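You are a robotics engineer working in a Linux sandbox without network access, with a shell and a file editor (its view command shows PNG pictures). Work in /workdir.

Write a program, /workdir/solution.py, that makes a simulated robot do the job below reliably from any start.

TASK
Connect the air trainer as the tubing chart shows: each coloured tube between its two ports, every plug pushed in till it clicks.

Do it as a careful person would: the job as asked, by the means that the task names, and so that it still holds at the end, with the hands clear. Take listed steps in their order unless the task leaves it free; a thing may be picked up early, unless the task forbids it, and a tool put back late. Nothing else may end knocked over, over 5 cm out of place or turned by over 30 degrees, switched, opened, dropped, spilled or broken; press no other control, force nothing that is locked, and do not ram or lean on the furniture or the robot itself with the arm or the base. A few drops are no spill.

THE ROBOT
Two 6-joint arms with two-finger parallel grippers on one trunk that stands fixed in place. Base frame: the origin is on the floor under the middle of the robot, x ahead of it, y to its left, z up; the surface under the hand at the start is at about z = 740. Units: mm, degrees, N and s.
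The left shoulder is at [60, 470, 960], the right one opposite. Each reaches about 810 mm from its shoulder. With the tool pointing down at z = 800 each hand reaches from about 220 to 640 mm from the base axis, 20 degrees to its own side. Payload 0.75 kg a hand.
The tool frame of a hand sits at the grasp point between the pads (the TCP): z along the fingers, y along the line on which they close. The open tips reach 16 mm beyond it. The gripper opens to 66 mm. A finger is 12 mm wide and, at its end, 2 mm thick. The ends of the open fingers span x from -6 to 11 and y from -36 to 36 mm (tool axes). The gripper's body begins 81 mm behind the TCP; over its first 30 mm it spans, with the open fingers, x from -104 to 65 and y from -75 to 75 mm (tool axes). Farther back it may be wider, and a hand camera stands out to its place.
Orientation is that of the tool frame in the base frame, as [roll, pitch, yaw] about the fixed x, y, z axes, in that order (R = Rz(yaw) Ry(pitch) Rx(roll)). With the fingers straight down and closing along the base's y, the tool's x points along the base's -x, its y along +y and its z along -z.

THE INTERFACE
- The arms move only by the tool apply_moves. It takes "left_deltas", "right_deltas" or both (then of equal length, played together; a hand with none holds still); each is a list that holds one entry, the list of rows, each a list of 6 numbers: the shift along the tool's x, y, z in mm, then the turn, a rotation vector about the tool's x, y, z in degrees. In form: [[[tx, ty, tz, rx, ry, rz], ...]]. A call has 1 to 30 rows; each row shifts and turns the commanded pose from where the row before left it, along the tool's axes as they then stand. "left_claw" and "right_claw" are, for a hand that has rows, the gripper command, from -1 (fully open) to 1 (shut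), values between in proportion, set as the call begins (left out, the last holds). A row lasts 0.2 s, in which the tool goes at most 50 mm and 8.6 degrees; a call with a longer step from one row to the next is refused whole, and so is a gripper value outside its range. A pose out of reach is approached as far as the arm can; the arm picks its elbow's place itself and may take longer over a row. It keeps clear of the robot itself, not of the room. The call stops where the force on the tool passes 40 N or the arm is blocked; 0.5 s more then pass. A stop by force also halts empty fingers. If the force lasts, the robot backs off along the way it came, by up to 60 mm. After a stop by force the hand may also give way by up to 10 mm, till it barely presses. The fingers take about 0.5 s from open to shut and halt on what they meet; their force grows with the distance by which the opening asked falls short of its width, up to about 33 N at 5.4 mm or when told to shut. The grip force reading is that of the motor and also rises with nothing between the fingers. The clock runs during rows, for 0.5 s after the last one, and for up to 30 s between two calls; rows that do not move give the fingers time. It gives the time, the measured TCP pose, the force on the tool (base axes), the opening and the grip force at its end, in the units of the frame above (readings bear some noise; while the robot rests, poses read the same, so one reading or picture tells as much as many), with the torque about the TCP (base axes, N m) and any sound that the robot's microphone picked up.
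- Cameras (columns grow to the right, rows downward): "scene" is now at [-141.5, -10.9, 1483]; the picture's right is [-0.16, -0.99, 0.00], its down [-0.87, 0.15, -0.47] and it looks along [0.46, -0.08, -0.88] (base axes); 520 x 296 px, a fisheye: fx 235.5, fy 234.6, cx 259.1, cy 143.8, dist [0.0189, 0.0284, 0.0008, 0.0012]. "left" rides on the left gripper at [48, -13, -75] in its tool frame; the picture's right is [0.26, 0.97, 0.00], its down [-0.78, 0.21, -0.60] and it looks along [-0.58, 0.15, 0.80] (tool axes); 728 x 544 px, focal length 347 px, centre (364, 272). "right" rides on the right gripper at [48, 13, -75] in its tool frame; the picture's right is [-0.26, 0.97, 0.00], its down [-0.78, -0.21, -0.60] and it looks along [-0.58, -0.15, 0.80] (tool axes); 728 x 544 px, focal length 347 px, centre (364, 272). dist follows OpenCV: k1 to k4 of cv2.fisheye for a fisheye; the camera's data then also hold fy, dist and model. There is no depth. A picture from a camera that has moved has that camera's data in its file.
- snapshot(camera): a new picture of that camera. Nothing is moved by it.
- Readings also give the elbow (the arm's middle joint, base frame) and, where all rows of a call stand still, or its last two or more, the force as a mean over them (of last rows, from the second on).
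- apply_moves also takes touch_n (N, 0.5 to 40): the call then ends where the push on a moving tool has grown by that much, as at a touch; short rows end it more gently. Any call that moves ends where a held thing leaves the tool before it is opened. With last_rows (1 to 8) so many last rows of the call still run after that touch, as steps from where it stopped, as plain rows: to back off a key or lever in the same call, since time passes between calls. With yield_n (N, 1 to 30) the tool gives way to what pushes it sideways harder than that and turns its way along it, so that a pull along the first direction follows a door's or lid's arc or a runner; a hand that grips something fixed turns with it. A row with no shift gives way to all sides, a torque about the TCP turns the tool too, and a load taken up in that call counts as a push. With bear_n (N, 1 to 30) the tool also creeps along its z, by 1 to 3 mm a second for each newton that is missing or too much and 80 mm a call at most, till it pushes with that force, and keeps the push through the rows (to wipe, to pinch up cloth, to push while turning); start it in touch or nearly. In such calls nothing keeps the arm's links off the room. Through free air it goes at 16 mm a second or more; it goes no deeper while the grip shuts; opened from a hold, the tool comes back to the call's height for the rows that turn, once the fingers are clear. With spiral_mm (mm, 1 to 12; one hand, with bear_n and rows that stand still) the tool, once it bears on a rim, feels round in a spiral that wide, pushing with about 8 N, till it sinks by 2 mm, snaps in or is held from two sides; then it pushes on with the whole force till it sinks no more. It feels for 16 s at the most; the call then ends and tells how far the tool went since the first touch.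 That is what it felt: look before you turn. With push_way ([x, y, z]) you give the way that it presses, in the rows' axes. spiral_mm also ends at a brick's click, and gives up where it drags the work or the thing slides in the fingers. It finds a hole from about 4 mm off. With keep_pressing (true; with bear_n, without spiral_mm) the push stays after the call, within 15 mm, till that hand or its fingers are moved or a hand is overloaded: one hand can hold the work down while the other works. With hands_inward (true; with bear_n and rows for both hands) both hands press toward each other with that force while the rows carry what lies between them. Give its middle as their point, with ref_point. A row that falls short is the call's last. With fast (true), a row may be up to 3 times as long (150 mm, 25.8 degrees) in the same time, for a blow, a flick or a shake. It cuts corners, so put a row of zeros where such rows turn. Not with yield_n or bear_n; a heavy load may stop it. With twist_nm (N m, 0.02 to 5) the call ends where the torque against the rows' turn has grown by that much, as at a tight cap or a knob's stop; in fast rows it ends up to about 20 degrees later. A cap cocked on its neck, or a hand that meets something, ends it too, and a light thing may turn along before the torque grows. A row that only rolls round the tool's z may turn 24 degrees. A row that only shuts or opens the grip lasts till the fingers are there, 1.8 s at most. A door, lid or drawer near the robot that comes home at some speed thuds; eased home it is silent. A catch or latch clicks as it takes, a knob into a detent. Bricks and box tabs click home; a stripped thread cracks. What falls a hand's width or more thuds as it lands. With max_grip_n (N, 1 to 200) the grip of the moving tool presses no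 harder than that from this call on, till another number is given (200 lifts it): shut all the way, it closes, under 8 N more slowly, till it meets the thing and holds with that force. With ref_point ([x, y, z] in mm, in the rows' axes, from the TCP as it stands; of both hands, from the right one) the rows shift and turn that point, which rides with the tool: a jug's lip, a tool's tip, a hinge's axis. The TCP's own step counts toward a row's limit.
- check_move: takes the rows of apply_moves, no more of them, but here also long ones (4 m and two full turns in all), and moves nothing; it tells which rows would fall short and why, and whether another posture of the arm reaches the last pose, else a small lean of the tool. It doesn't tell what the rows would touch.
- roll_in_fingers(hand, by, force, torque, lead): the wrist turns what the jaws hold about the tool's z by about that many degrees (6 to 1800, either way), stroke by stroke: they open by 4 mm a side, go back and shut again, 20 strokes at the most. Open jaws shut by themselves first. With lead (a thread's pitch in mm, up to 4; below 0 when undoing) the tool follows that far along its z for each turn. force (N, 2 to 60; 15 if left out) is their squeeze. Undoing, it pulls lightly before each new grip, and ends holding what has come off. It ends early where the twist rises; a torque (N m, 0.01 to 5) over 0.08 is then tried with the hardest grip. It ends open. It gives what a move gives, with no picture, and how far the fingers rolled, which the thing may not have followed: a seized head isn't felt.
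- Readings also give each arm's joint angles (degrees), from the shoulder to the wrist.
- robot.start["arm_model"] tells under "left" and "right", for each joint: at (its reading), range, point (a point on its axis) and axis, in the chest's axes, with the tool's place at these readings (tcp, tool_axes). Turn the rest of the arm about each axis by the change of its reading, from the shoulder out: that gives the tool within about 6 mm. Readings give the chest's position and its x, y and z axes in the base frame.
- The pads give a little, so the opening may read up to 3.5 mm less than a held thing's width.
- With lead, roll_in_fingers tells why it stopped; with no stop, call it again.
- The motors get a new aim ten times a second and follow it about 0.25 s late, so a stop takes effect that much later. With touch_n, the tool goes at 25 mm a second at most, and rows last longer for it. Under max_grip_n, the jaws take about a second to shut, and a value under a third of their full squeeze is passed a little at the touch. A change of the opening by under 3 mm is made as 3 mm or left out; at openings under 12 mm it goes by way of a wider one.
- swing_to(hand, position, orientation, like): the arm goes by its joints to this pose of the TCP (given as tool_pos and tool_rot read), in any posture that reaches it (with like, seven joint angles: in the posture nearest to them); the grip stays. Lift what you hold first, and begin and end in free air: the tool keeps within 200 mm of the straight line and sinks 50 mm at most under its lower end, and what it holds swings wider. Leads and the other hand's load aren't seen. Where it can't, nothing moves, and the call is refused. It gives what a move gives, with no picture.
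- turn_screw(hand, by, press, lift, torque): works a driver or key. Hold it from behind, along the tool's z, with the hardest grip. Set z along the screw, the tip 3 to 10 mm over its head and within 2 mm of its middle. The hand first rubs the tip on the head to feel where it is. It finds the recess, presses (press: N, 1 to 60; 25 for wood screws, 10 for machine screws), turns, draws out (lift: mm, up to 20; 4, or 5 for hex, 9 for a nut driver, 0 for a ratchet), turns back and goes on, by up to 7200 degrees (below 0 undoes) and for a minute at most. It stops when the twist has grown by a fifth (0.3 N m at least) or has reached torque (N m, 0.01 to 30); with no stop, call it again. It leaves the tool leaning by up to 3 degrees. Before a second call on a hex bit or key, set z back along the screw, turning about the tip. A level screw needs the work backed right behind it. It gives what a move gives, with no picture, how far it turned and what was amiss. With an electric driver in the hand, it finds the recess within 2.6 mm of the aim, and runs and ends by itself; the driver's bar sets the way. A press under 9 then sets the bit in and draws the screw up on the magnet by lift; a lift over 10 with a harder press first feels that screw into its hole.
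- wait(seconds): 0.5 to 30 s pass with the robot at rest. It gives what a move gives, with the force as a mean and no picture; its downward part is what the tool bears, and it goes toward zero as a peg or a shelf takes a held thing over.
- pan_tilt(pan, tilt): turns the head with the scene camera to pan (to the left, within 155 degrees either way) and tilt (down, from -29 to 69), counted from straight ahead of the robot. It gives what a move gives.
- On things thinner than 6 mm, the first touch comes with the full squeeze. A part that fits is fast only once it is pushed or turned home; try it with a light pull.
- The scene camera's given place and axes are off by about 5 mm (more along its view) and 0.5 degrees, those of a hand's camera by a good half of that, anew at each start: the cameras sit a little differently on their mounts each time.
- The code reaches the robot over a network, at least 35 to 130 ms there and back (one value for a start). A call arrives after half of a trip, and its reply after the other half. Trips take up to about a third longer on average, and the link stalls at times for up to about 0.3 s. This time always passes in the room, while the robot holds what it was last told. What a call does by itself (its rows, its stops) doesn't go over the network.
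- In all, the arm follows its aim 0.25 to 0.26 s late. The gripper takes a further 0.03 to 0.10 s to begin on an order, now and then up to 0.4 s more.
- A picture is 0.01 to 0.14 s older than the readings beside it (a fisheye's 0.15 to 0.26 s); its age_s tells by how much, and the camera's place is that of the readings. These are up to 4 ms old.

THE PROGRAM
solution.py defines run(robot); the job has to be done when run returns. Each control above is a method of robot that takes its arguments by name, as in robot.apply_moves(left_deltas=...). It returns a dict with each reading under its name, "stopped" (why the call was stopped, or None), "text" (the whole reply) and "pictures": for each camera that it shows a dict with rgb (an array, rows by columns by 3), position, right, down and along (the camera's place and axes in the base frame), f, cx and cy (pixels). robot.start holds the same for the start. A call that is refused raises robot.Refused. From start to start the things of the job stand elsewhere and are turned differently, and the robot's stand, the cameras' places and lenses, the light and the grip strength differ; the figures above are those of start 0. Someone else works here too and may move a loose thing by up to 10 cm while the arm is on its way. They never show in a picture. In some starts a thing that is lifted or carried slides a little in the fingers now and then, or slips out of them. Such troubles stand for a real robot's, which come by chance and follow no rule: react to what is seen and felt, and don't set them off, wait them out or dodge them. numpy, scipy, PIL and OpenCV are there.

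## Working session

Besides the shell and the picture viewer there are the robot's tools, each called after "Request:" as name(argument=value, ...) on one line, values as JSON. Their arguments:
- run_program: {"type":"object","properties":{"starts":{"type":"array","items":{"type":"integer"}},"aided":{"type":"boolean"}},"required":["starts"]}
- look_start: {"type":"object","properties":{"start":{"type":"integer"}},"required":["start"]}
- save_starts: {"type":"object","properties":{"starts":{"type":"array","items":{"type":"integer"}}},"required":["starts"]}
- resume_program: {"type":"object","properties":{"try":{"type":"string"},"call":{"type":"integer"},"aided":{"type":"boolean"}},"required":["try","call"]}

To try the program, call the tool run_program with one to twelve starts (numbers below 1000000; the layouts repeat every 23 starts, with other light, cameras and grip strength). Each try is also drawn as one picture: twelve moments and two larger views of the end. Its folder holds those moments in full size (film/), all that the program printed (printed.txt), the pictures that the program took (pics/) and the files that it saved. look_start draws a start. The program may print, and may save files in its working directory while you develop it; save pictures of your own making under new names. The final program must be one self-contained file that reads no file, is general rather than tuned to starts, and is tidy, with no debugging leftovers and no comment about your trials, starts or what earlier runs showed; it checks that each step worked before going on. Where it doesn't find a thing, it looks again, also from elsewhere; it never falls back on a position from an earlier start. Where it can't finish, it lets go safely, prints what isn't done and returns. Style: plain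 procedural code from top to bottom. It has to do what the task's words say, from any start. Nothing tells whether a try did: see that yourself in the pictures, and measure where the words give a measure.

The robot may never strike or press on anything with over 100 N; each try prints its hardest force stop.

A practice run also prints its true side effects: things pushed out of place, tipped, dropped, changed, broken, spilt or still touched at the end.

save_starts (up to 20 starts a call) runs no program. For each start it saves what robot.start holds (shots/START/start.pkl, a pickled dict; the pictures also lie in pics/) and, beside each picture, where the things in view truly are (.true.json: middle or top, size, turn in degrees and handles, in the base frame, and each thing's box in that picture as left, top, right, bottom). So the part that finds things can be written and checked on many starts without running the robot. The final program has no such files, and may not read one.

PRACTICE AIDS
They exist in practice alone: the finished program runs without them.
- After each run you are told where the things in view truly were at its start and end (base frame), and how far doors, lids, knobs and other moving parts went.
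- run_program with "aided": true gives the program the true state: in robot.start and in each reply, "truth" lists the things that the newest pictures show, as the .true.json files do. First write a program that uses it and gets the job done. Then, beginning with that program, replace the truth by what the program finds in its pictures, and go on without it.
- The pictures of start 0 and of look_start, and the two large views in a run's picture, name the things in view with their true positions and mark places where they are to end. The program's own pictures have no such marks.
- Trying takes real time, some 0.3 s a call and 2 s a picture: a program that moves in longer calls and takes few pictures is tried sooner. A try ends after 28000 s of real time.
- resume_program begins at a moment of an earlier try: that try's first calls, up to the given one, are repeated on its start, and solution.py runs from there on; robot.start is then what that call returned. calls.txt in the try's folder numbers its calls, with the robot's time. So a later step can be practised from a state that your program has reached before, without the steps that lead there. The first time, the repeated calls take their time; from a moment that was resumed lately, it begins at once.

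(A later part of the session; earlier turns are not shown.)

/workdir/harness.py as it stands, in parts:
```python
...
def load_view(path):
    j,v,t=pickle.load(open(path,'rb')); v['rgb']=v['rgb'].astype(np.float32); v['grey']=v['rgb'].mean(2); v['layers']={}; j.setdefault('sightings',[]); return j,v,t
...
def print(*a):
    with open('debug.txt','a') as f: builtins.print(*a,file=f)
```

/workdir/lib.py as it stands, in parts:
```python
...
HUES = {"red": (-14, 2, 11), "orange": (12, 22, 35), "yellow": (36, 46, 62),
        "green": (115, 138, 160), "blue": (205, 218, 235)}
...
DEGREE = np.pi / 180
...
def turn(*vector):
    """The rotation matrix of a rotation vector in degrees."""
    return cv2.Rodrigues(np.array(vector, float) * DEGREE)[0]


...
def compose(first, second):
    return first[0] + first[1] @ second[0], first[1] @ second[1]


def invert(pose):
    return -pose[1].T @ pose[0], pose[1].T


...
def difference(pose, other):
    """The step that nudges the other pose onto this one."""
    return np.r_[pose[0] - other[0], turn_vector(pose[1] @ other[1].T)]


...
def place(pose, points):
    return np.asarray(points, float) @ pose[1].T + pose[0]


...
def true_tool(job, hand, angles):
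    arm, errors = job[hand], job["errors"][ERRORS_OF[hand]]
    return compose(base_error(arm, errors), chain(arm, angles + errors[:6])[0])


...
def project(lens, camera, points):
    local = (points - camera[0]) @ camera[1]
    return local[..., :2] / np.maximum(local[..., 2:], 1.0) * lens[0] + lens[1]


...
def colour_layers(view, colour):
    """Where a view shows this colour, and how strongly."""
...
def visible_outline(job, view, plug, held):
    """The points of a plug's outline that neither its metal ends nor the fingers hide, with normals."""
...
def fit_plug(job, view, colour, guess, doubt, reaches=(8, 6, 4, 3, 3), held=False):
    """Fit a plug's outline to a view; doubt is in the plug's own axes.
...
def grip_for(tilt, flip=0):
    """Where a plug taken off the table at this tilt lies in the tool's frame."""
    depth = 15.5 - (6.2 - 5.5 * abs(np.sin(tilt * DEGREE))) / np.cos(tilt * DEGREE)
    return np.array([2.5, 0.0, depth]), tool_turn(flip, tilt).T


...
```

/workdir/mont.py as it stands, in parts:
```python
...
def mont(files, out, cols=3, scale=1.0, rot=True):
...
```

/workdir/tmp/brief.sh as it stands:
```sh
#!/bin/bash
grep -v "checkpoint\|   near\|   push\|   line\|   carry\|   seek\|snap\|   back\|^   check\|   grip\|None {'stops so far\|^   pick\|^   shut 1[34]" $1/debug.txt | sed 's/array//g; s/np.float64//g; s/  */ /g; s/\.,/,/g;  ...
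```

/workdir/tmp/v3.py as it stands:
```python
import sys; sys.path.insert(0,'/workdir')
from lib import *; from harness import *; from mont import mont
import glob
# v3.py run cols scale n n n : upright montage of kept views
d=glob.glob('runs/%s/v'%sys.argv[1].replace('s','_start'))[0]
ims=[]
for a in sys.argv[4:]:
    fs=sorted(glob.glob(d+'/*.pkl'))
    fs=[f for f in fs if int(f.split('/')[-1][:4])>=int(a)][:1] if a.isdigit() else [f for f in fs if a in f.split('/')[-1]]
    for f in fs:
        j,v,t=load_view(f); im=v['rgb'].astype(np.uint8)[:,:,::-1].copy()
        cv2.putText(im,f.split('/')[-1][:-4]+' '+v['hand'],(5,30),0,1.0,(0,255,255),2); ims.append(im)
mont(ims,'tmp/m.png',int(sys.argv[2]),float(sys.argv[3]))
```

```bash
cd /workdir && python3 - <<'E'
import re,glob
for f in sorted(glob.glob('runs/02[012]_start*/debug.txt')+glob.glob('runs/019_start*/debug.txt')):
    print(f); cur=[]; hdr=''
    for l in open(f).read().split('\n')+['']:
        m=re.match(r'(\w+) call (\d+).*, (\d), \'(\w+)\', (-?\d+)\)',l)
        if m: hdr='%s p%s %s'%(m.group(1)[:3],m.group(3),m.group(4)[0])
        if l.startswith('   push'):
            v=[float(x) for x in re.findall(r'-?\d+\.?\d*',l)]
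            cur.append(v)
        elif cur and not l.startswith('  [call'):
            print('  ',hdr,' '.join('%.0f'%c[3] for c in cur),'| F %.0f'%-min(c[6] for c in cur),'click' if cur[-1][-1] else 'NO'); cur=[]
E
grep -A22 "FAILED plug_in" runs/022_start4/debug.txt | sed 's/np.float64//g; s/array//g' | cut -c1-150 | head -24
```

```text
runs/021_start0/debug.txt
    5 7 10 15 | F 17 click
runs/022_start1/debug.txt
   gre p2 l 5 8 10 11 15 | F 28 click
   gre p1 l 4 4 8 10 15 | F 23 click
   red p5 l 5 8 10 15 | F 22 click
   red p0 l 4 6 8 10 14 | F 23 click
   ora p9 r 4 4 5 6 7 8 9 9 16 | F 32 click
   ora p7 r 7 9 10 15 | F 27 click
   yel p3 l 4 4 4 9 9 14 | F 18 click
   yel p4 l 4 4 7 9 14 | F 20 click
   blu p6 l 4 4 4 10 10 14 | F 23 click
   blu p8 l 12 13 15 16 16 19 | F 34 NO
   blu p8 r 13 16 16 21 | F 33 NO
runs/022_start2/debug.txt
   gre p2 l 4 5 7 9 11 15 | F 23 click
   gre p1 l 4 4 4 7 7 8 12 12 13 15 17 21 | F 33 NO
   gre p1 l 5 6 6 7 9 9 10 16 | F 34 click
   red p5 r 4 7 10 14 | F 23 click
   red p0 l 4 4 6 8 10 11 11 12 13 13 15 | F 34 click
   ora p7 r 6 8 10 12 16 | F 26 click
   ora p9 r 5 6 9 10 10 10 17 | F 30 click
   yel p4 r 7 9 14 | F 20 click
   blu p8 r 4 5 5 7 9 11 11 12 15 | F 27 click
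   blu p6 r 9 11 15 | F 19 click
runs/022_start3/debug.txt
   gre p1 l 7 10 15 | F 20 click
   gre p2 l 9 9 10 10 10 11 16 | F 33 click
   red p5 r 4 8 10 15 | F 23 click
   red p0 l 4 5 7 7 9 10 12 14 | F 30 click
   ora p9 r 8 10 15 | F 22 click
   ora p7 r 5 8 10 14 | F 20 click
   yel p4 r 4 7 10 14 | F 20 click
   yel p3 l 5 8 10 14 | F 25 click
   blu p8 r 3 4 4 10 11 15 | F 20 click
   blu p6 r 5 5 7 10 12 15 | F 29 click
runs/022_start4/debug.txt
   gre p2 l 4 4 5 10 10 15 | F 22 click
   gre p1 l 5 6 6 8 10 12 12 13 22 | F 32 NO
   gre p1 l 7 9 14 | F 18 click
   red p5 l 4 7 10 14 | F 23 click
   ora p7 r 8 10 12 12 14 14 15 15 18 | F 34 click
   ora p9 r 6 8 10 10 11 11 20 | F 32 click
   yel p4 r 5 7 9 11 11 11 16 | F 30 click
   yel p3 l 5 5 5 11 11 16 | F 22 click
   blu p8 r 6 8 9 10 11 11 20 | F 32 NO
   blu p8 r 6 9 10 11 11 19 24 | F 28 click
   blu p6 r 5 9 10 13 15 | F 30 click
   FAILED plug_in
   check 1 14.5 [14.5  0.   0. ] match 0.00 vis 1.00 ov 0.00
   check 1 8.0 [8. 0. 0.] match 0.00 vis 1.00 ov 0.00
   check 1 2.0 [2. 0. 0.] match 0.00 vis 1.00 ov 0.00
   check 1 14.5 [14.5  0.   0. ] match 0.00 vis 0.57 ov 0.00
   check 1 8.0 [8. 0. 0.] match 0.00 vis 0.66 ov 0.00
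   check 1 2.0 [2. 0. 0.] match 0.00 vis 0.72 ov 0.00
   NOT SEATED 1 None
checkpoint c127 at call 127
green call 130 [(([409., 274., 748.]), 37)] (([409., 274., 748.]), 1, 'left', 13)
   pick left [409.5 272.9 747.8] 37 change [ 0.3 -0.7 -0.2  0.   0.   0.2] match 1.00
   shut 14.3 miss [-0.6 -0.3  0.1 -0.2  0.3 -0.2]
   grip [ 1.  -0.4  0.6 -2.6  2.1  0.3]
   carry [423.9 270.6 812.4] [ 2.9 -3.  -1.4]
   carry [431.4 269.4 812.4] [ 1.5 -0.7  1.7]
   line -38 True grip change [-0.4 -0.1  0.4 -1.5  0.4  0.6] tip [-39.1   0.4  -4.6]
   line -24 True grip change [-0.2 -0.1  0.2 -0.8  0.3  0.2] tip [-25.1  -0.8  -4.7]
   near -2.5 [-3.   0.2 -0.3] [-3.7  2.1  1.2]
   near 2.5 [ 1.8  0.3 -1. ] [-4.2  2.1  0.2]
   seek 2.0 [4.4 0.  0.3] [-7.   0.5 -3.8]
   push 10.0 [0. 0.] [7.4 0.1 1.7] [-12.7   1.8  -3.8] [-0.2 -0.2 -0.3] 0
   push 14.0 [0. 0.] [9.3 0.4 1.6] [-17.3   1.7  -2.5] [-0.1  0.  -0.2] 0
  [call 155 apply_moves] None {'heard': 'snap'}
--
```

```bash
cd /workdir && python3 - <<'E'
import re,glob
for f in sorted(glob.glob('runs/022_start*/debug.txt')):
    cur=[]; hdr=''
    for l in open(f).read().split('\n')+['']:
        m=re.match(r'(\w+) call (\d+).*, (\d), \'(\w+)\', (-?\d+)\)',l)
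        if m: hdr='%s p%s %s'%(m.group(1)[:3],m.group(3),m.group(4)[0])
        if l.startswith('   line'): tip=l[l.index('tip'):]
        if l.startswith('   push'):
            v=[float(x) for x in re.findall(r'-?\d+\.?\d*',l)]
            cur.append(v)
        elif cur and not l.startswith('  [call'):
            if -min(c[6] for c in cur)>26:
                print(f[-11:-10],hdr,' '.join('(%g,%g)%.1f[%.1f,%.1f]'%(c[1],c[2],c[3],c[4],c[5]) for c in cur if c[0]>17),'click' if cur[-1][-1] else 'NO')
            cur=[]
E
```

```text
1 gre p2 l (0,0)11.4[0.6,1.5] (0,0)15.2[0.8,1.8] click
1 ora p9 r (3,0)8.8[0.1,-0.1] (4.5,0)9.0[0.5,-0.3] (1.5,0)15.9[0.6,0.4] click
1 ora p7 r (0,0)10.5[-0.3,1.0] (0,0)15.0[-0.0,1.5] click
1 blu p8 l (0,0)15.1[-0.7,1.7] (0,0)15.6[-0.5,1.3] (1.5,0)15.8[-0.5,1.0] (-1.5,0)19.2[-0.1,1.4] NO
1 blu p8 r (0,0)16.0[-0.3,0.1] (1.5,0)20.9[-0.5,0.5] NO
2 gre p1 l (-1.5,0)8.0[-1.8,1.4] (-1.5,0)11.8[-1.5,2.0] (-1.5,0)12.4[-1.6,2.2] (-1.5,0)12.8[-1.6,2.3] (0,0)14.7[-1.4,1.5] (0,0)17.4[-1.0,1.8] (0,0)20.9[-0.8,2.0] NO
2 gre p1 l (-1.5,0)9.2[0.1,1.6] (0,0)9.6[-0.3,1.3] (-3,0)16.0[0.1,1.9] click
2 red p0 l (1.5,0)9.7[-0.2,0.7] (1.5,0)10.6[-0.4,0.7] (1.5,0)11.3[-0.4,0.8] (1.5,0)12.1[-0.3,0.9] (1.5,0)12.9[-0.4,0.8] (1.5,0)13.4[-0.2,0.5] (3,0)14.7[-0.2,0.2] click
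2 ora p9 r (0,0)9.6[-0.5,0.7] (0,0)9.7[-0.6,0.6] (1.5,0)10.1[-0.5,0.5] (-1.5,0)16.7[-0.3,1.3] click
2 blu p8 r (1.5,0)10.7[-0.7,-0.1] (1.5,0)11.4[-0.9,-0.1] (1.5,0)11.7[-0.9,-0.1] (3,0)15.3[-0.8,-0.3] click
3 gre p2 l (0,0)9.5[-1.4,1.0] (1.5,0)10.3[-2.2,0.9] (1.5,0)10.4[-2.2,0.8] (3,0)10.6[-2.3,0.1] (0,0)15.9[-1.6,-0.1] click
3 red p0 l (0,0)8.7[-1.2,0.9] (0,0)9.9[-1.2,0.9] (0,0)12.1[-1.4,1.0] (0,0)14.0[-1.2,1.5] click
3 blu p6 r (1.5,0)11.5[-0.7,-0.0] (1.5,0)15.4[-0.8,-0.1] click
4 gre p1 l (-1.5,0)11.8[-0.4,1.0] (-1.5,0)12.3[-0.4,1.1] (0,0)12.9[-0.4,0.6] (-3,0)22.4[-0.1,4.0] NO
4 ora p7 r (0,0)11.9[0.4,0.3] (0,0)12.2[0.7,0.1] (1.5,0)13.7[0.6,-0.3] (1.5,0)14.1[0.6,-0.8] (3,0)14.7[0.6,-1.0] (3,0)14.9[0.6,-1.1] (4.5,0)17.9[0.6,-1.7] click
4 ora p9 r (0,0)10.5[0.3,0.7] (0,0)10.8[0.4,0.6] (1.5,0)11.4[0.3,0.1] (-1.5,0)20.4[0.5,2.9] click
4 yel p4 r (0,0)10.6[0.8,0.5] (0,0)10.9[1.2,0.4] (1.5,0)11.1[1.3,-0.0] (-1.5,0)15.7[1.3,0.6] click
4 blu p8 r (0,0)10.1[1.1,0.7] (0,0)10.6[1.1,0.6] (1.5,0)11.0[1.0,0.3] (-1.5,0)20.1[0.7,3.7] NO
4 blu p8 r (0,0)10.8[1.0,0.1] (1.5,0)11.0[1.2,0.0] (-1.5,0)18.9[0.7,4.0] (-1.5,0)24.1[1.1,3.8] click
4 blu p6 r (0,0)13.1[1.2,0.4] (0,0)15.4[1.3,0.3] click
```

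```bash
cd /workdir && for r in runs/022_start* runs/019_start0; do echo $r; grep "   check" $r/debug.txt | awk '{printf "%s:", $2; $1="";$2="";$3=""; print}' | grep -v "match 0.00" | sed 's/match//; s/vis//; s/ov.*//; s/  */ /g' | tr '\n' '|' | cut -c1-1500; echo; done; python3 tmp/v3.py 022s1 4 0.55 check
```

```text
runs/022_start1
0: [14.6 0.4 0. ] 1.00 1.00 |1: [12. 0.4 -0.3] 1.00 1.00 |3: [14.9 0.4 0.2] 0.74 1.00 |4: [14.6 -0.2 0.1] 0.76 0.87 |5: [15.1 0.2 -0.2] 0.98 0.89 |6: [12.6 -0.3 -0.7] 1.00 0.85 |7: [15.2 -0.2 -0.4] 0.87 0.86 |9: [15.4 -0.2 0.7] 0.86 0.91 |0: [13.9 -0.1 0.3] 1.00 1.00 |3: [15. -0.1 0.2] 1.00 1.00 |4: [14.2 -0. 0.2] 0.88 0.83 |5: [14.6 0.1 0. ] 1.00 0.85 |6: [12.5 -0.3 -0.4] 1.00 0.88 |7: [15. -0.1 0.1] 0.80 0.85 |9: [15.4 -0. -0.1] 0.88 0.89 |0: [13.9 -0.3 0.3] 1.00 1.00 |3: [15. -0.1 0.4] 1.00 1.00 |4: [14.4 -0.2 0.2] 0.87 0.85 |5: [14.7 0.2 0.1] 1.00 0.85 |7: [15. -0. 0.1] 0.84 0.85 |9: [15.2 -0. 0.7] 0.86 0.91 |

runs/022_start2
0: [16.6 -1.9 -0.4] 0.98 0.88 |1: [17.2 -1.6 -0.8] 0.94 0.91 |2: [16.8 -1.8 0. ] 0.93 0.87 |4: [16.3 0.6 -0.1] 0.96 0.85 |5: [16.4 0.5 -0. ] 1.00 0.88 |6: [17.2 0.2 0.6] 1.00 0.87 |7: [16.8 -0.3 -0.4] 0.93 0.87 |8: [14.9 0.2 0.7] 1.00 1.00 |9: [15.4 -0.1 -0.2] 1.00 1.00 |0: [16.7 -1.9 -0.5] 1.00 0.88 |1: [17.3 -1.4 -0.7] 0.94 0.91 |2: [17. -1.7 0. ] 0.95 0.87 |4: [15.9 -0. -0.2] 0.96 0.87 |5: [15.8 -0.2 -0.2] 1.00 0.88 |6: [16.6 -0.4 0.6] 1.00 0.87 |7: [15.9 -1. -0.2] 0.93 0.87 |8: [14.9 0.3 0.8] 1.00 1.00 |9: [15.2 0. -0.1] 0.98 1.00 |0: [16.3 -1.9 -0.5] 1.00 0.88 |1: [17.1 -1.5 -0.9] 0.96 0.91 |2: [16.6 -1.8 0.1] 0.93 0.87 |4: [15.1 1. -0.3] 0.98 0.85 |5: [15.2 0.7 -0.1] 1.00 0.88 |6: [16.2 0.5 0.5] 1.00 0.87 |7: [15.7 0. -0.4] 0.90 0.87 |8: [14.9 -0.1 0.6] 1.00 1.00 |9: [15.4 -0.5 0. ] 1.00 1.00 |0: [16.8 -1.8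 -0.4] 1.00 0.88 |1: [17.4 -1.6 -0.7] 1.00 0.91 |2: [17. -1.6 -0.2] 0.84 0.87 |4: [14.8 0.3 -0.5] 0.96 0.87 |5: [14.8 0.1 -0.2] 1.00 0.88 |6: [15.5 -0. 0.5] 1.00 0.89 |7: [15.2 -0.5 -0.3] 0.93 0.87 |8: [15. -0.2 0.7] 1.00 1.00 |9: [15.3 -0.4 -0.2] 1.00 1.00 |

runs/022_start3
0: [14.5 0. -0.4] 1.00 0.85 |1: [15.2 0.2 0.2] 1.00 0.87 |2: [15.2 0.3 -0. ] 1.00 0.87 |3: [15.1 -0.6 -0.3] 0.88 0.88 |4: [14.7 0.3 0.1] 0.89 0.87 |5: [15.1 -0.3 -0. ] 1.00 0.88 |6: [15.9 -0. 0.1] 1.00 0.89 |7: [15.1 -0.6 0.1] 0.85 0.87 |8: [15.8 0.8 0.3] 1.00 0.89 |9: [16. -0. -0.3] 0.88 0.87 |

runs/022_start4
1: [15.9 -0. -0.5] 1.00 0.87 |2: [15.8 -0.1 -0.3] 0.98 0.88 |3: [15.6 -0.4 -0.2] 0.76 0.87 |4: [14.8 0.2 0.1] 0.77 0.86 |5: [14.9 -0.3 0. ] 1.00 0.87 |6: [16.1 0.2 0.8] 0.97 0.85 |7: [15.1 -0.2 -0. ] 0.86 0.86 |8: [17.4 0.4 0.4] 1.00 0.86 |9: [16.9 -0.1 -0.5] 0.98 0.87 |1: [15.1 0.1 -0.4] 1.00 0.88 |2: [15.2 0. -0.2] 1.00 0.88 |3: [15.1 -0.5 -0.2] 0.81 0.88 |4: [15. -0.1 0.1] 0.77 0.86 |5: [15.3 -0.7 -0.1] 1.00 0.87 |6: [16.4 -0.4 0.8] 0.97 0.85 |7: [15.3 -0.6 0.4] 0.78 0.86 |8: [16.4 0.2 0.4] 1.00 0.87 |9: [16. -0.3 -0.4] 1.00 0.87 |1: [15.5 0.1 -0.4] 1.00 0.87 |2: [15.6 0.1 -0.2] 1.00 0.88 |3: [15.5 0.1 -0.2] 0.81 0.87 |4: [15.2 -0.2 -0. ] 0.81 0.86 |5: [15.4 -0.8 -0. ] 1.00 0.87 |6: [16.5 -0.4 0.9] 0.97 0.85 |7: [15.5 -0.8 0.2] 0.84 0.86 |8: [16.3 0.1 0.3] 1.00 0.87 |9: [15.8 -0.2 -0.4] 1.00 0.87 |1: [15.6 0.1 -0.4] 1.00 0.87 |2: [15.5 0.1 -0.2] 1.00 0.88 |3: [15.5 -0.1 -0.2] 0.80 0.87 |4: [14.8 0. 0.1] 0.81 0.86 |5: [14.9 -0.4 -0.1] 1.00 0.85 |6: [16.3 0.1 0.6] 0.97 0.85 |7: [15.5 -0.4 0. ] 0.87 0.86 |8: [16.6 0.5 0.5] 1.00 0.87 |9: [16.2 0. -0.5] 1.00 0.87 |

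runs/019_start0
grep: runs/019_start0/debug.txt: No such file or directory
```

View /workdir/tmp/m.png

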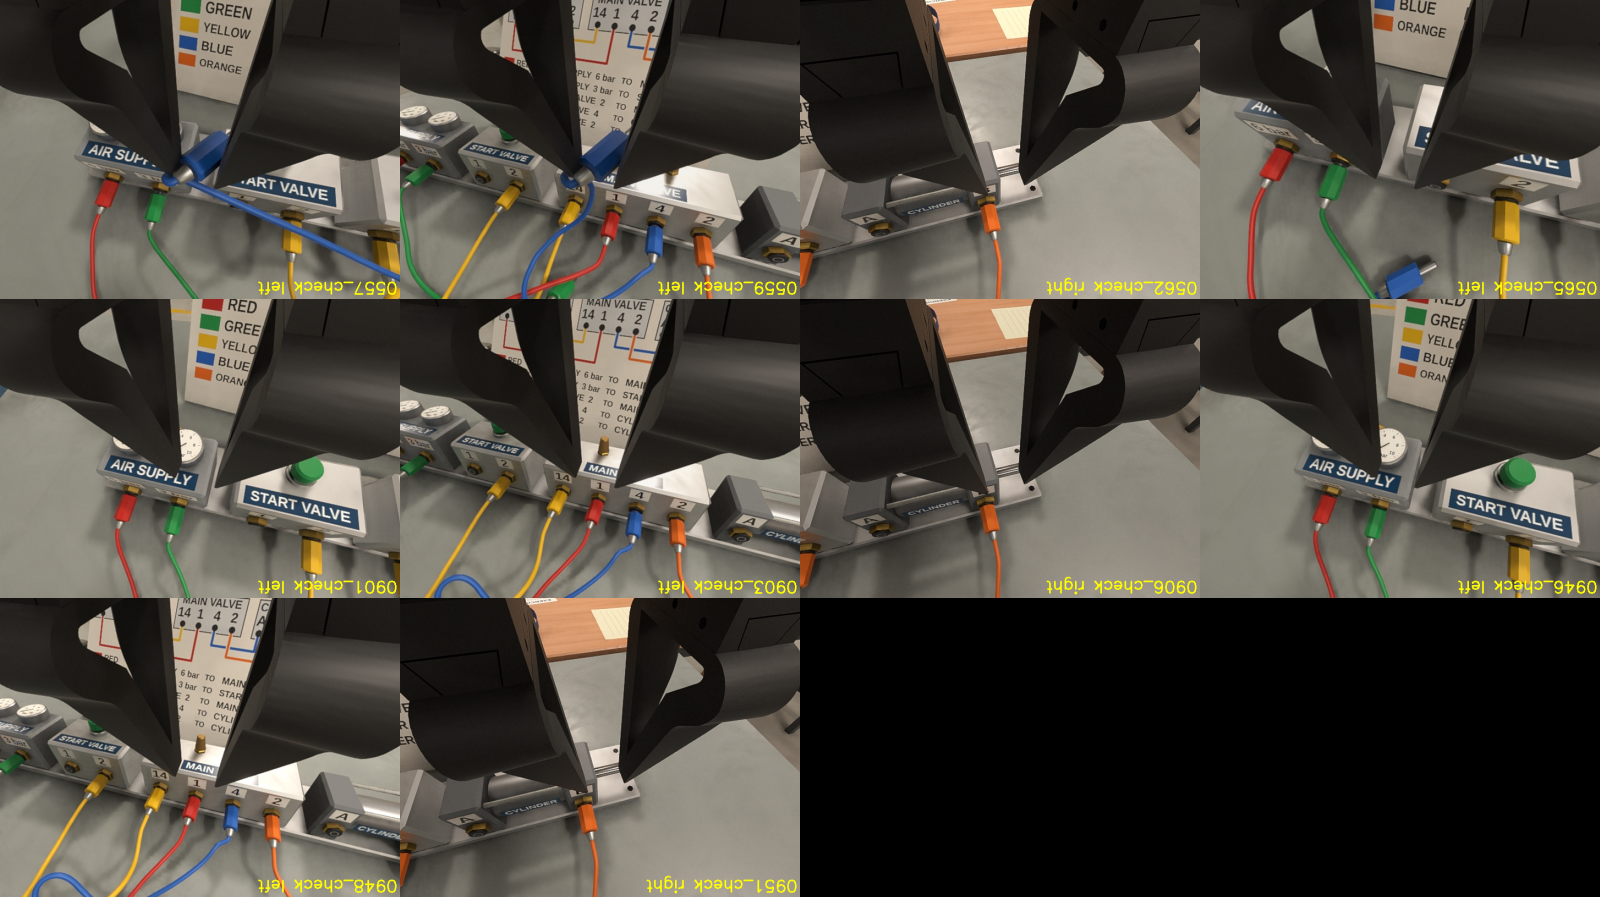

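```bash
cd /workdir && sed -n 49,90p runs/022_start2/debug.txt | grep -v "check " | sed 's/np.float64//g; s/array//g' | cut -c1-150 | head -30; python3 tmp/v3.py 022s2 4 0.55 100 128 138 143 152 531 545 560
```

```text
   NOT SEATED 1 None
checkpoint c123 at call 123
green call 125 [(([404., 218., 746.]), 45)] (([404., 218., 746.]), 1, 'left', 28)
   pick left [403.2 219.1 746.3] 45 change [-0.4  1.5 -0.1  0.   0.  -0.3] match 0.92
   shut 14.7 miss [ 0.3 -0.2 -0.1  0.1  0.   0. ]
   FAILED pick
checkpoint c137 at call 137
green call 140 [(([405., 218., 746.]), 46)] (([405., 218., 746.]), 1, 'left', 13)
   pick left [404.9 220.4 746.5] 46 change [-0.1  2.8  0.9  0.   0.   0. ] match 0.99
   shut 14.7 miss [-0.6 -0.8  0.6  0.1 -0.1 -0. ]
   FAILED pick
checkpoint c151 at call 151
green call 154 [(([404., 219., 746.]), 46)] (([404., 219., 746.]), 1, 'left', 21)
   pick left [403.7 221.4 746.1] 46 change [-0.8  2.2  0.   0.   0.   0.1] match 0.99
   shut 14.4 miss [ 0.4  0.3  0.8  0.  -0.1 -0.1]
   grip [-1.2 -0.1  0.6 -1.7  3.8  0.4]
   carry [420.4 219.2 812.3] [ 3.4 -3.1 -2.4]
   carry [429.7 217.8 812.3] [ 3.1 -3.6 -2.6]
   line -38 True grip change [ 0.7  0.1 -0.4 -3.2 -1.5 -0.2] tip [-36.9  -0.9  -3.8]
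   line -24 True grip change [ 0.   0.1 -0.1 -2.9 -1.3 -0.1] tip [-24.3  -0.7  -4.3]
   near -2.5 [-3.  -0.2 -0.6] [-3.6  2.8  0.7]
   near 2.5 [ 1.3  0.4 -0.2] [-3.1  2.4  1.6]
   seek 2.0 [ 2.1 -0.3 -0. ] [-6.1  0.3 -4.1]
   seek 3.0 [ 4.1 -0.4  0.6] [-5.5 -0.1 -3. ]
   push 10.0 [0. 0.] [ 5.3 -0.5  1.7] [-11.4   2.2  -2. ] [-0.2 -0.3 -0.2] 0
   push 11.0 [0. 0.] [ 5.6 -0.5  1.9] [-16.    4.1  -1.1] [-0.1 -0.2 -0.3] 0
   push 11.0 [1.5 0. ] [ 5.9 -0.1  1.8] [-16.1   4.8  -1.4] [-0.4 -0.2 -0.2] 0
   push 11.0 [-1.5  0. ] [ 7.4 -0.1  1.6] [-13.7   0.5   0.4] [0.  0.5 0.6] 0
   push 15.0 [-1.5  0. ] [ 9.  -0.   1.6] [-18.6   2.    0.1] [-0.1  0.1  0.3] 0
   push 19.0 [-1.5  0. ] [9.2 0.1 1.6] [-25.5   3.9   2.8] [0.  0.1 0.2] 0
```

View /workdir/tmp/m.png

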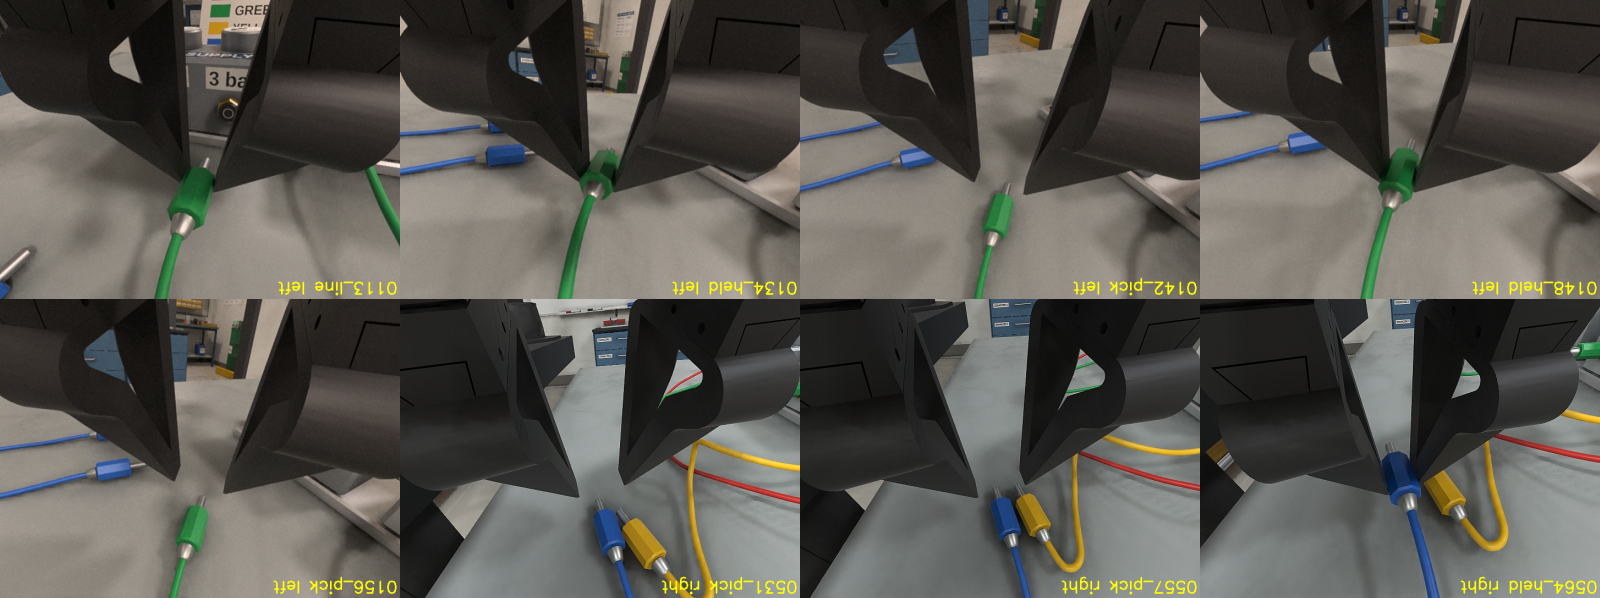

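```bash
cd /workdir && cat > tmp/g1.py <<'E'
import sys; sys.path.insert(0,'/workdir')
from lib import *; from harness import load_view; from mont import mont
import builtins; print=builtins.print
ims=[]
for f,tilt in (('0134_held',28),('0148_held',13),('0162_held',21)):
    import glob
    fs=sorted(glob.glob('runs/022_start2/v/*held.pkl')); f=[x for x in fs if int(x.split('/')[-1][:4])>=int(f[:4])][0]
    job,view,_=load_view(f); hand=view['hand']; grip=grip_for(tilt)
    tool=true_tool(job,hand,view['angles'])
    im=view['rgb'].astype(np.uint8)[:,:,::-1].copy()
    for pitch, along in ((0, 0), (0, 6), (0, -6), (20, 0), (-20, 0)):
        plug = compose(compose(tool, grip), (np.array([along, 0.0, 0.0]), turn(0, pitch, 0)))
        plug, match, vis = fit_plug(job, view, 'green', plug, (5, 0.5, 4, 3, 10, 1.5), (14, 10, 6, 4, 3, 3), held=True)
        print(f[-13:],pitch,along,round(match,2),round(vis,2),difference(compose(invert(compose(tool,grip)),plug),(np.zeros(3),np.eye(3))))
        if (pitch,along)==(0,0): p0=plug
    pts,nor,_=visible_outline(job,view,p0,True); px=project(view['lens'],view['camera'],place(p0,pts))
    c=px.mean(0).astype(int); K=5
    m=colour_layers(view,'green')[0]
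    for src in (im,cv2.cvtColor((m*255).astype(np.uint8),cv2.COLOR_GRAY2BGR)):
        cr=cv2.resize(src[c[1]-60:c[1]+60,c[0]-60:c[0]+60],None,fx=K,fy=K,interpolation=cv2.INTER_NEAREST)
        for p in px: cv2.circle(cr,tuple(((p-c+60.5)*K).astype(int).tolist()),2,(0,0,255),-1)
        ims.append(cr)
mont(ims,'tmp/m.png',6,0.45)
E
python3 tmp/g1.py
```

```text
0134_held.pkl 0 0 0.46 0.59 [ 2.3  0.2 -1.  -2.5 -2.2 -1.2]
0134_held.pkl 0 6 0.46 0.59 [ 2.8  0.2 -1.3 -2.3 -2.5 -1.3]
0134_held.pkl 0 -6 0.49 0.59 [ 2.1  0.1 -0.9 -2.6 -2.2 -1.2]
0134_held.pkl 20 0 0.44 0.59 [ 2.1  0.1 -0.7 -1.5 -0.4 -0.8]
0134_held.pkl -20 0 0.46 0.61 [ 2.7  0.3 -1.2 -3.3 -4.  -1.3]
0148_held.pkl 0 0 0.5 0.59 [ 0.7 -0.1 -1.4 -0.8 -0.1 -1. ]
0148_held.pkl 0 6 0.59 0.58 [ 4.7  0.  -5.3  1.3 -6.4 -0.9]
0148_held.pkl 0 -6 0.51 0.6 [ 0.4 -0.3 -1.3 -0.4  0.2 -1.7]
0148_held.pkl 20 0 0.47 0.58 [ 0.2 -0.3 -0.7  0.6  2.8 -1.1]
0148_held.pkl -20 0 0.51 0.61 [ 0.3 -0.  -1.3 -2.9 -3.4 -1.3]
0162_held.pkl 0 0 0.67 0.62 [-1.  -0.1  0.4 -1.7  3.   0.6]
0162_held.pkl 0 6 0.66 0.61 [-1.  -0.1  0.5 -0.8  3.9  0.6]
0162_held.pkl 0 -6 0.7 0.62 [-1.2 -0.1  0.6 -1.7  3.8  0.4]
0162_held.pkl 20 0 0.6 0.6 [-1.5 -0.4  0.9  0.3  6.6 -0.2]
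0162_held.pkl -20 0 0.68 0.61 [-0.6  0.1  0.1 -2.8  1.2  0.5]
```

View /workdir/tmp/m.png

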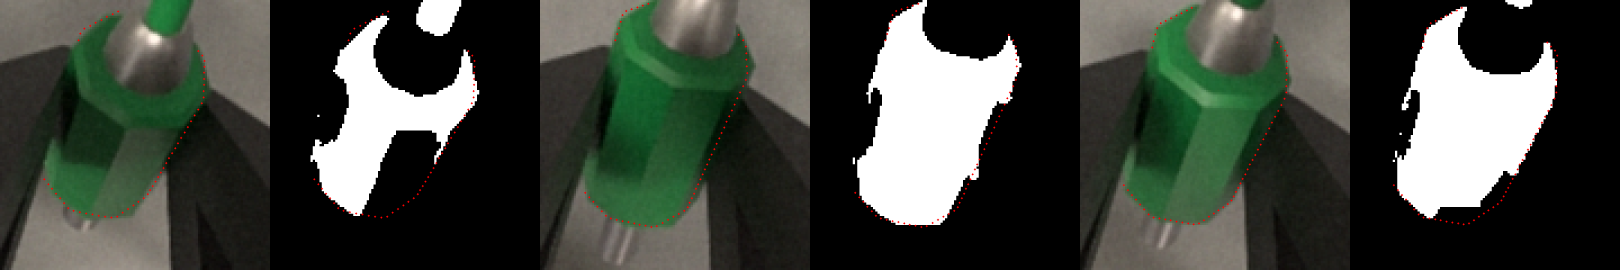

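```bash
cd /workdir && cat > tmp/g2.py <<'E'
import sys,glob,collections; sys.path.insert(0,'/workdir')
import lib
from lib import *; from harness import load_view
import builtins; print=builtins.print
def layers(wb,s2,c2,K,close):
    def colour_layers(view, colour):
        if "hsv" not in view:
            rgb=cv2.GaussianBlur(view["rgb"], (0, 0), 0.8) / 255
            if wb:
                few=rgb[::4,::4].reshape(-1,3); dull=few[(np.ptp(few,axis=1)<0.25*few.max(axis=1))&(few.max(axis=1)<0.95)].mean(axis=0)
                rgb=rgb*(dull.mean()/dull)
            view["hsv"] = cv2.cvtColor(rgb, cv2.COLOR_RGB2HSV)
        if colour not in view["layers"]:
            low, middle, high = HUES[colour]
            hue, saturation, value = cv2.split(view["hsv"])
            tinted = ((hue - low) % 360 <= high - low) & (value > 0.12)
            mask = tinted & (saturation > 0.36)
            between = cv2.morphologyEx(mask.astype(np.uint8), cv2.MORPH_CLOSE if close else cv2.MORPH_DILATE, np.ones((K, K), np.uint8))
            mask |= tinted & (between > 0) & (saturation * value > c2) & (saturation>s2)
            strength = view["rgb"] @ np.cos((middle - np.array([0, 120, 240])) * DEGREE).astype(np.float32)
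            view["layers"][colour] = mask.astype(np.float32), strength
        return view["layers"][colour]
    return colour_layers
fs=sorted(glob.glob('runs/022_start*/v/*held.pkl'))+sorted(glob.glob('runs/022_start*/v/*line.pkl'))[::3]
print(len(fs))
for par in eval(sys.argv[1]):
    lib.colour_layers=layers(*par); res=collections.defaultdict(list)
    for f in fs:
        job,view,_=load_view(f); hand=view['hand']
        if not job[hand]['load']: continue
        colour,grip=job[hand]['load']; tool=true_tool(job,hand,view['angles'])
        res[colour].append(fit_plug(job, view, colour, compose(tool,grip), (5, 0.5, 4, 3, 10, 1.5), (14, 10, 6, 4, 3, 3), held=True)[1])
    print(par,' '.join('%s %.2f (%s)'%(c,np.mean(r),' '.join('%.2f'%x for x in sorted(r)[:3])) for c,r in res.items()))
E
time python3 tmp/g2.py "[(0,0,.12,21,1),(1,0,.12,21,1),(1,.2,.1,31,0),(1,.2,.07,31,0),(1,.15,.07,31,0),(1,.25,.07,31,0)]"
```

```text
108
(0, 0, 0.12, 21, 1) green 0.83 (0.42 0.46 0.50) red 0.86 (0.75 0.76 0.77) orange 0.80 (0.61 0.62 0.72) yellow 0.79 (0.69 0.69 0.71) blue 0.84 (0.08 0.29 0.62)
(1, 0, 0.12, 21, 1) green 0.84 (0.43 0.50 0.51) red 0.86 (0.74 0.76 0.79) orange 0.81 (0.62 0.72 0.74) yellow 0.86 (0.70 0.72 0.75) blue 0.84 (0.00 0.31 0.62)
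(1, 0.2, 0.1, 31, 0) green 0.88 (0.42 0.55 0.72) red 0.86 (0.76 0.77 0.79) orange 0.82 (0.61 0.72 0.75) yellow 0.87 (0.71 0.72 0.75) blue 0.87 (0.00 0.33 0.68)
(1, 0.2, 0.07, 31, 0) green 0.90 (0.41 0.68 0.74) red 0.87 (0.76 0.77 0.79) orange 0.82 (0.62 0.72 0.75) yellow 0.87 (0.72 0.72 0.72) blue 0.87 (0.00 0.30 0.67)
(1, 0.15, 0.07, 31, 0) green 0.90 (0.41 0.65 0.74) red 0.87 (0.77 0.78 0.79) orange 0.82 (0.62 0.72 0.75) yellow 0.87 (0.72 0.73 0.74) blue 0.87 (0.00 0.30 0.67)
(1, 0.25, 0.07, 31, 0) green 0.90 (0.42 0.65 0.76) red 0.86 (0.76 0.77 0.77) orange 0.82 (0.60 0.72 0.75) yellow 0.87 (0.71 0.72 0.75) blue 0.86 (0.00 0.30 0.67)
real	0m17.792s
user	0m16.935s
sys	0m1.280s
```

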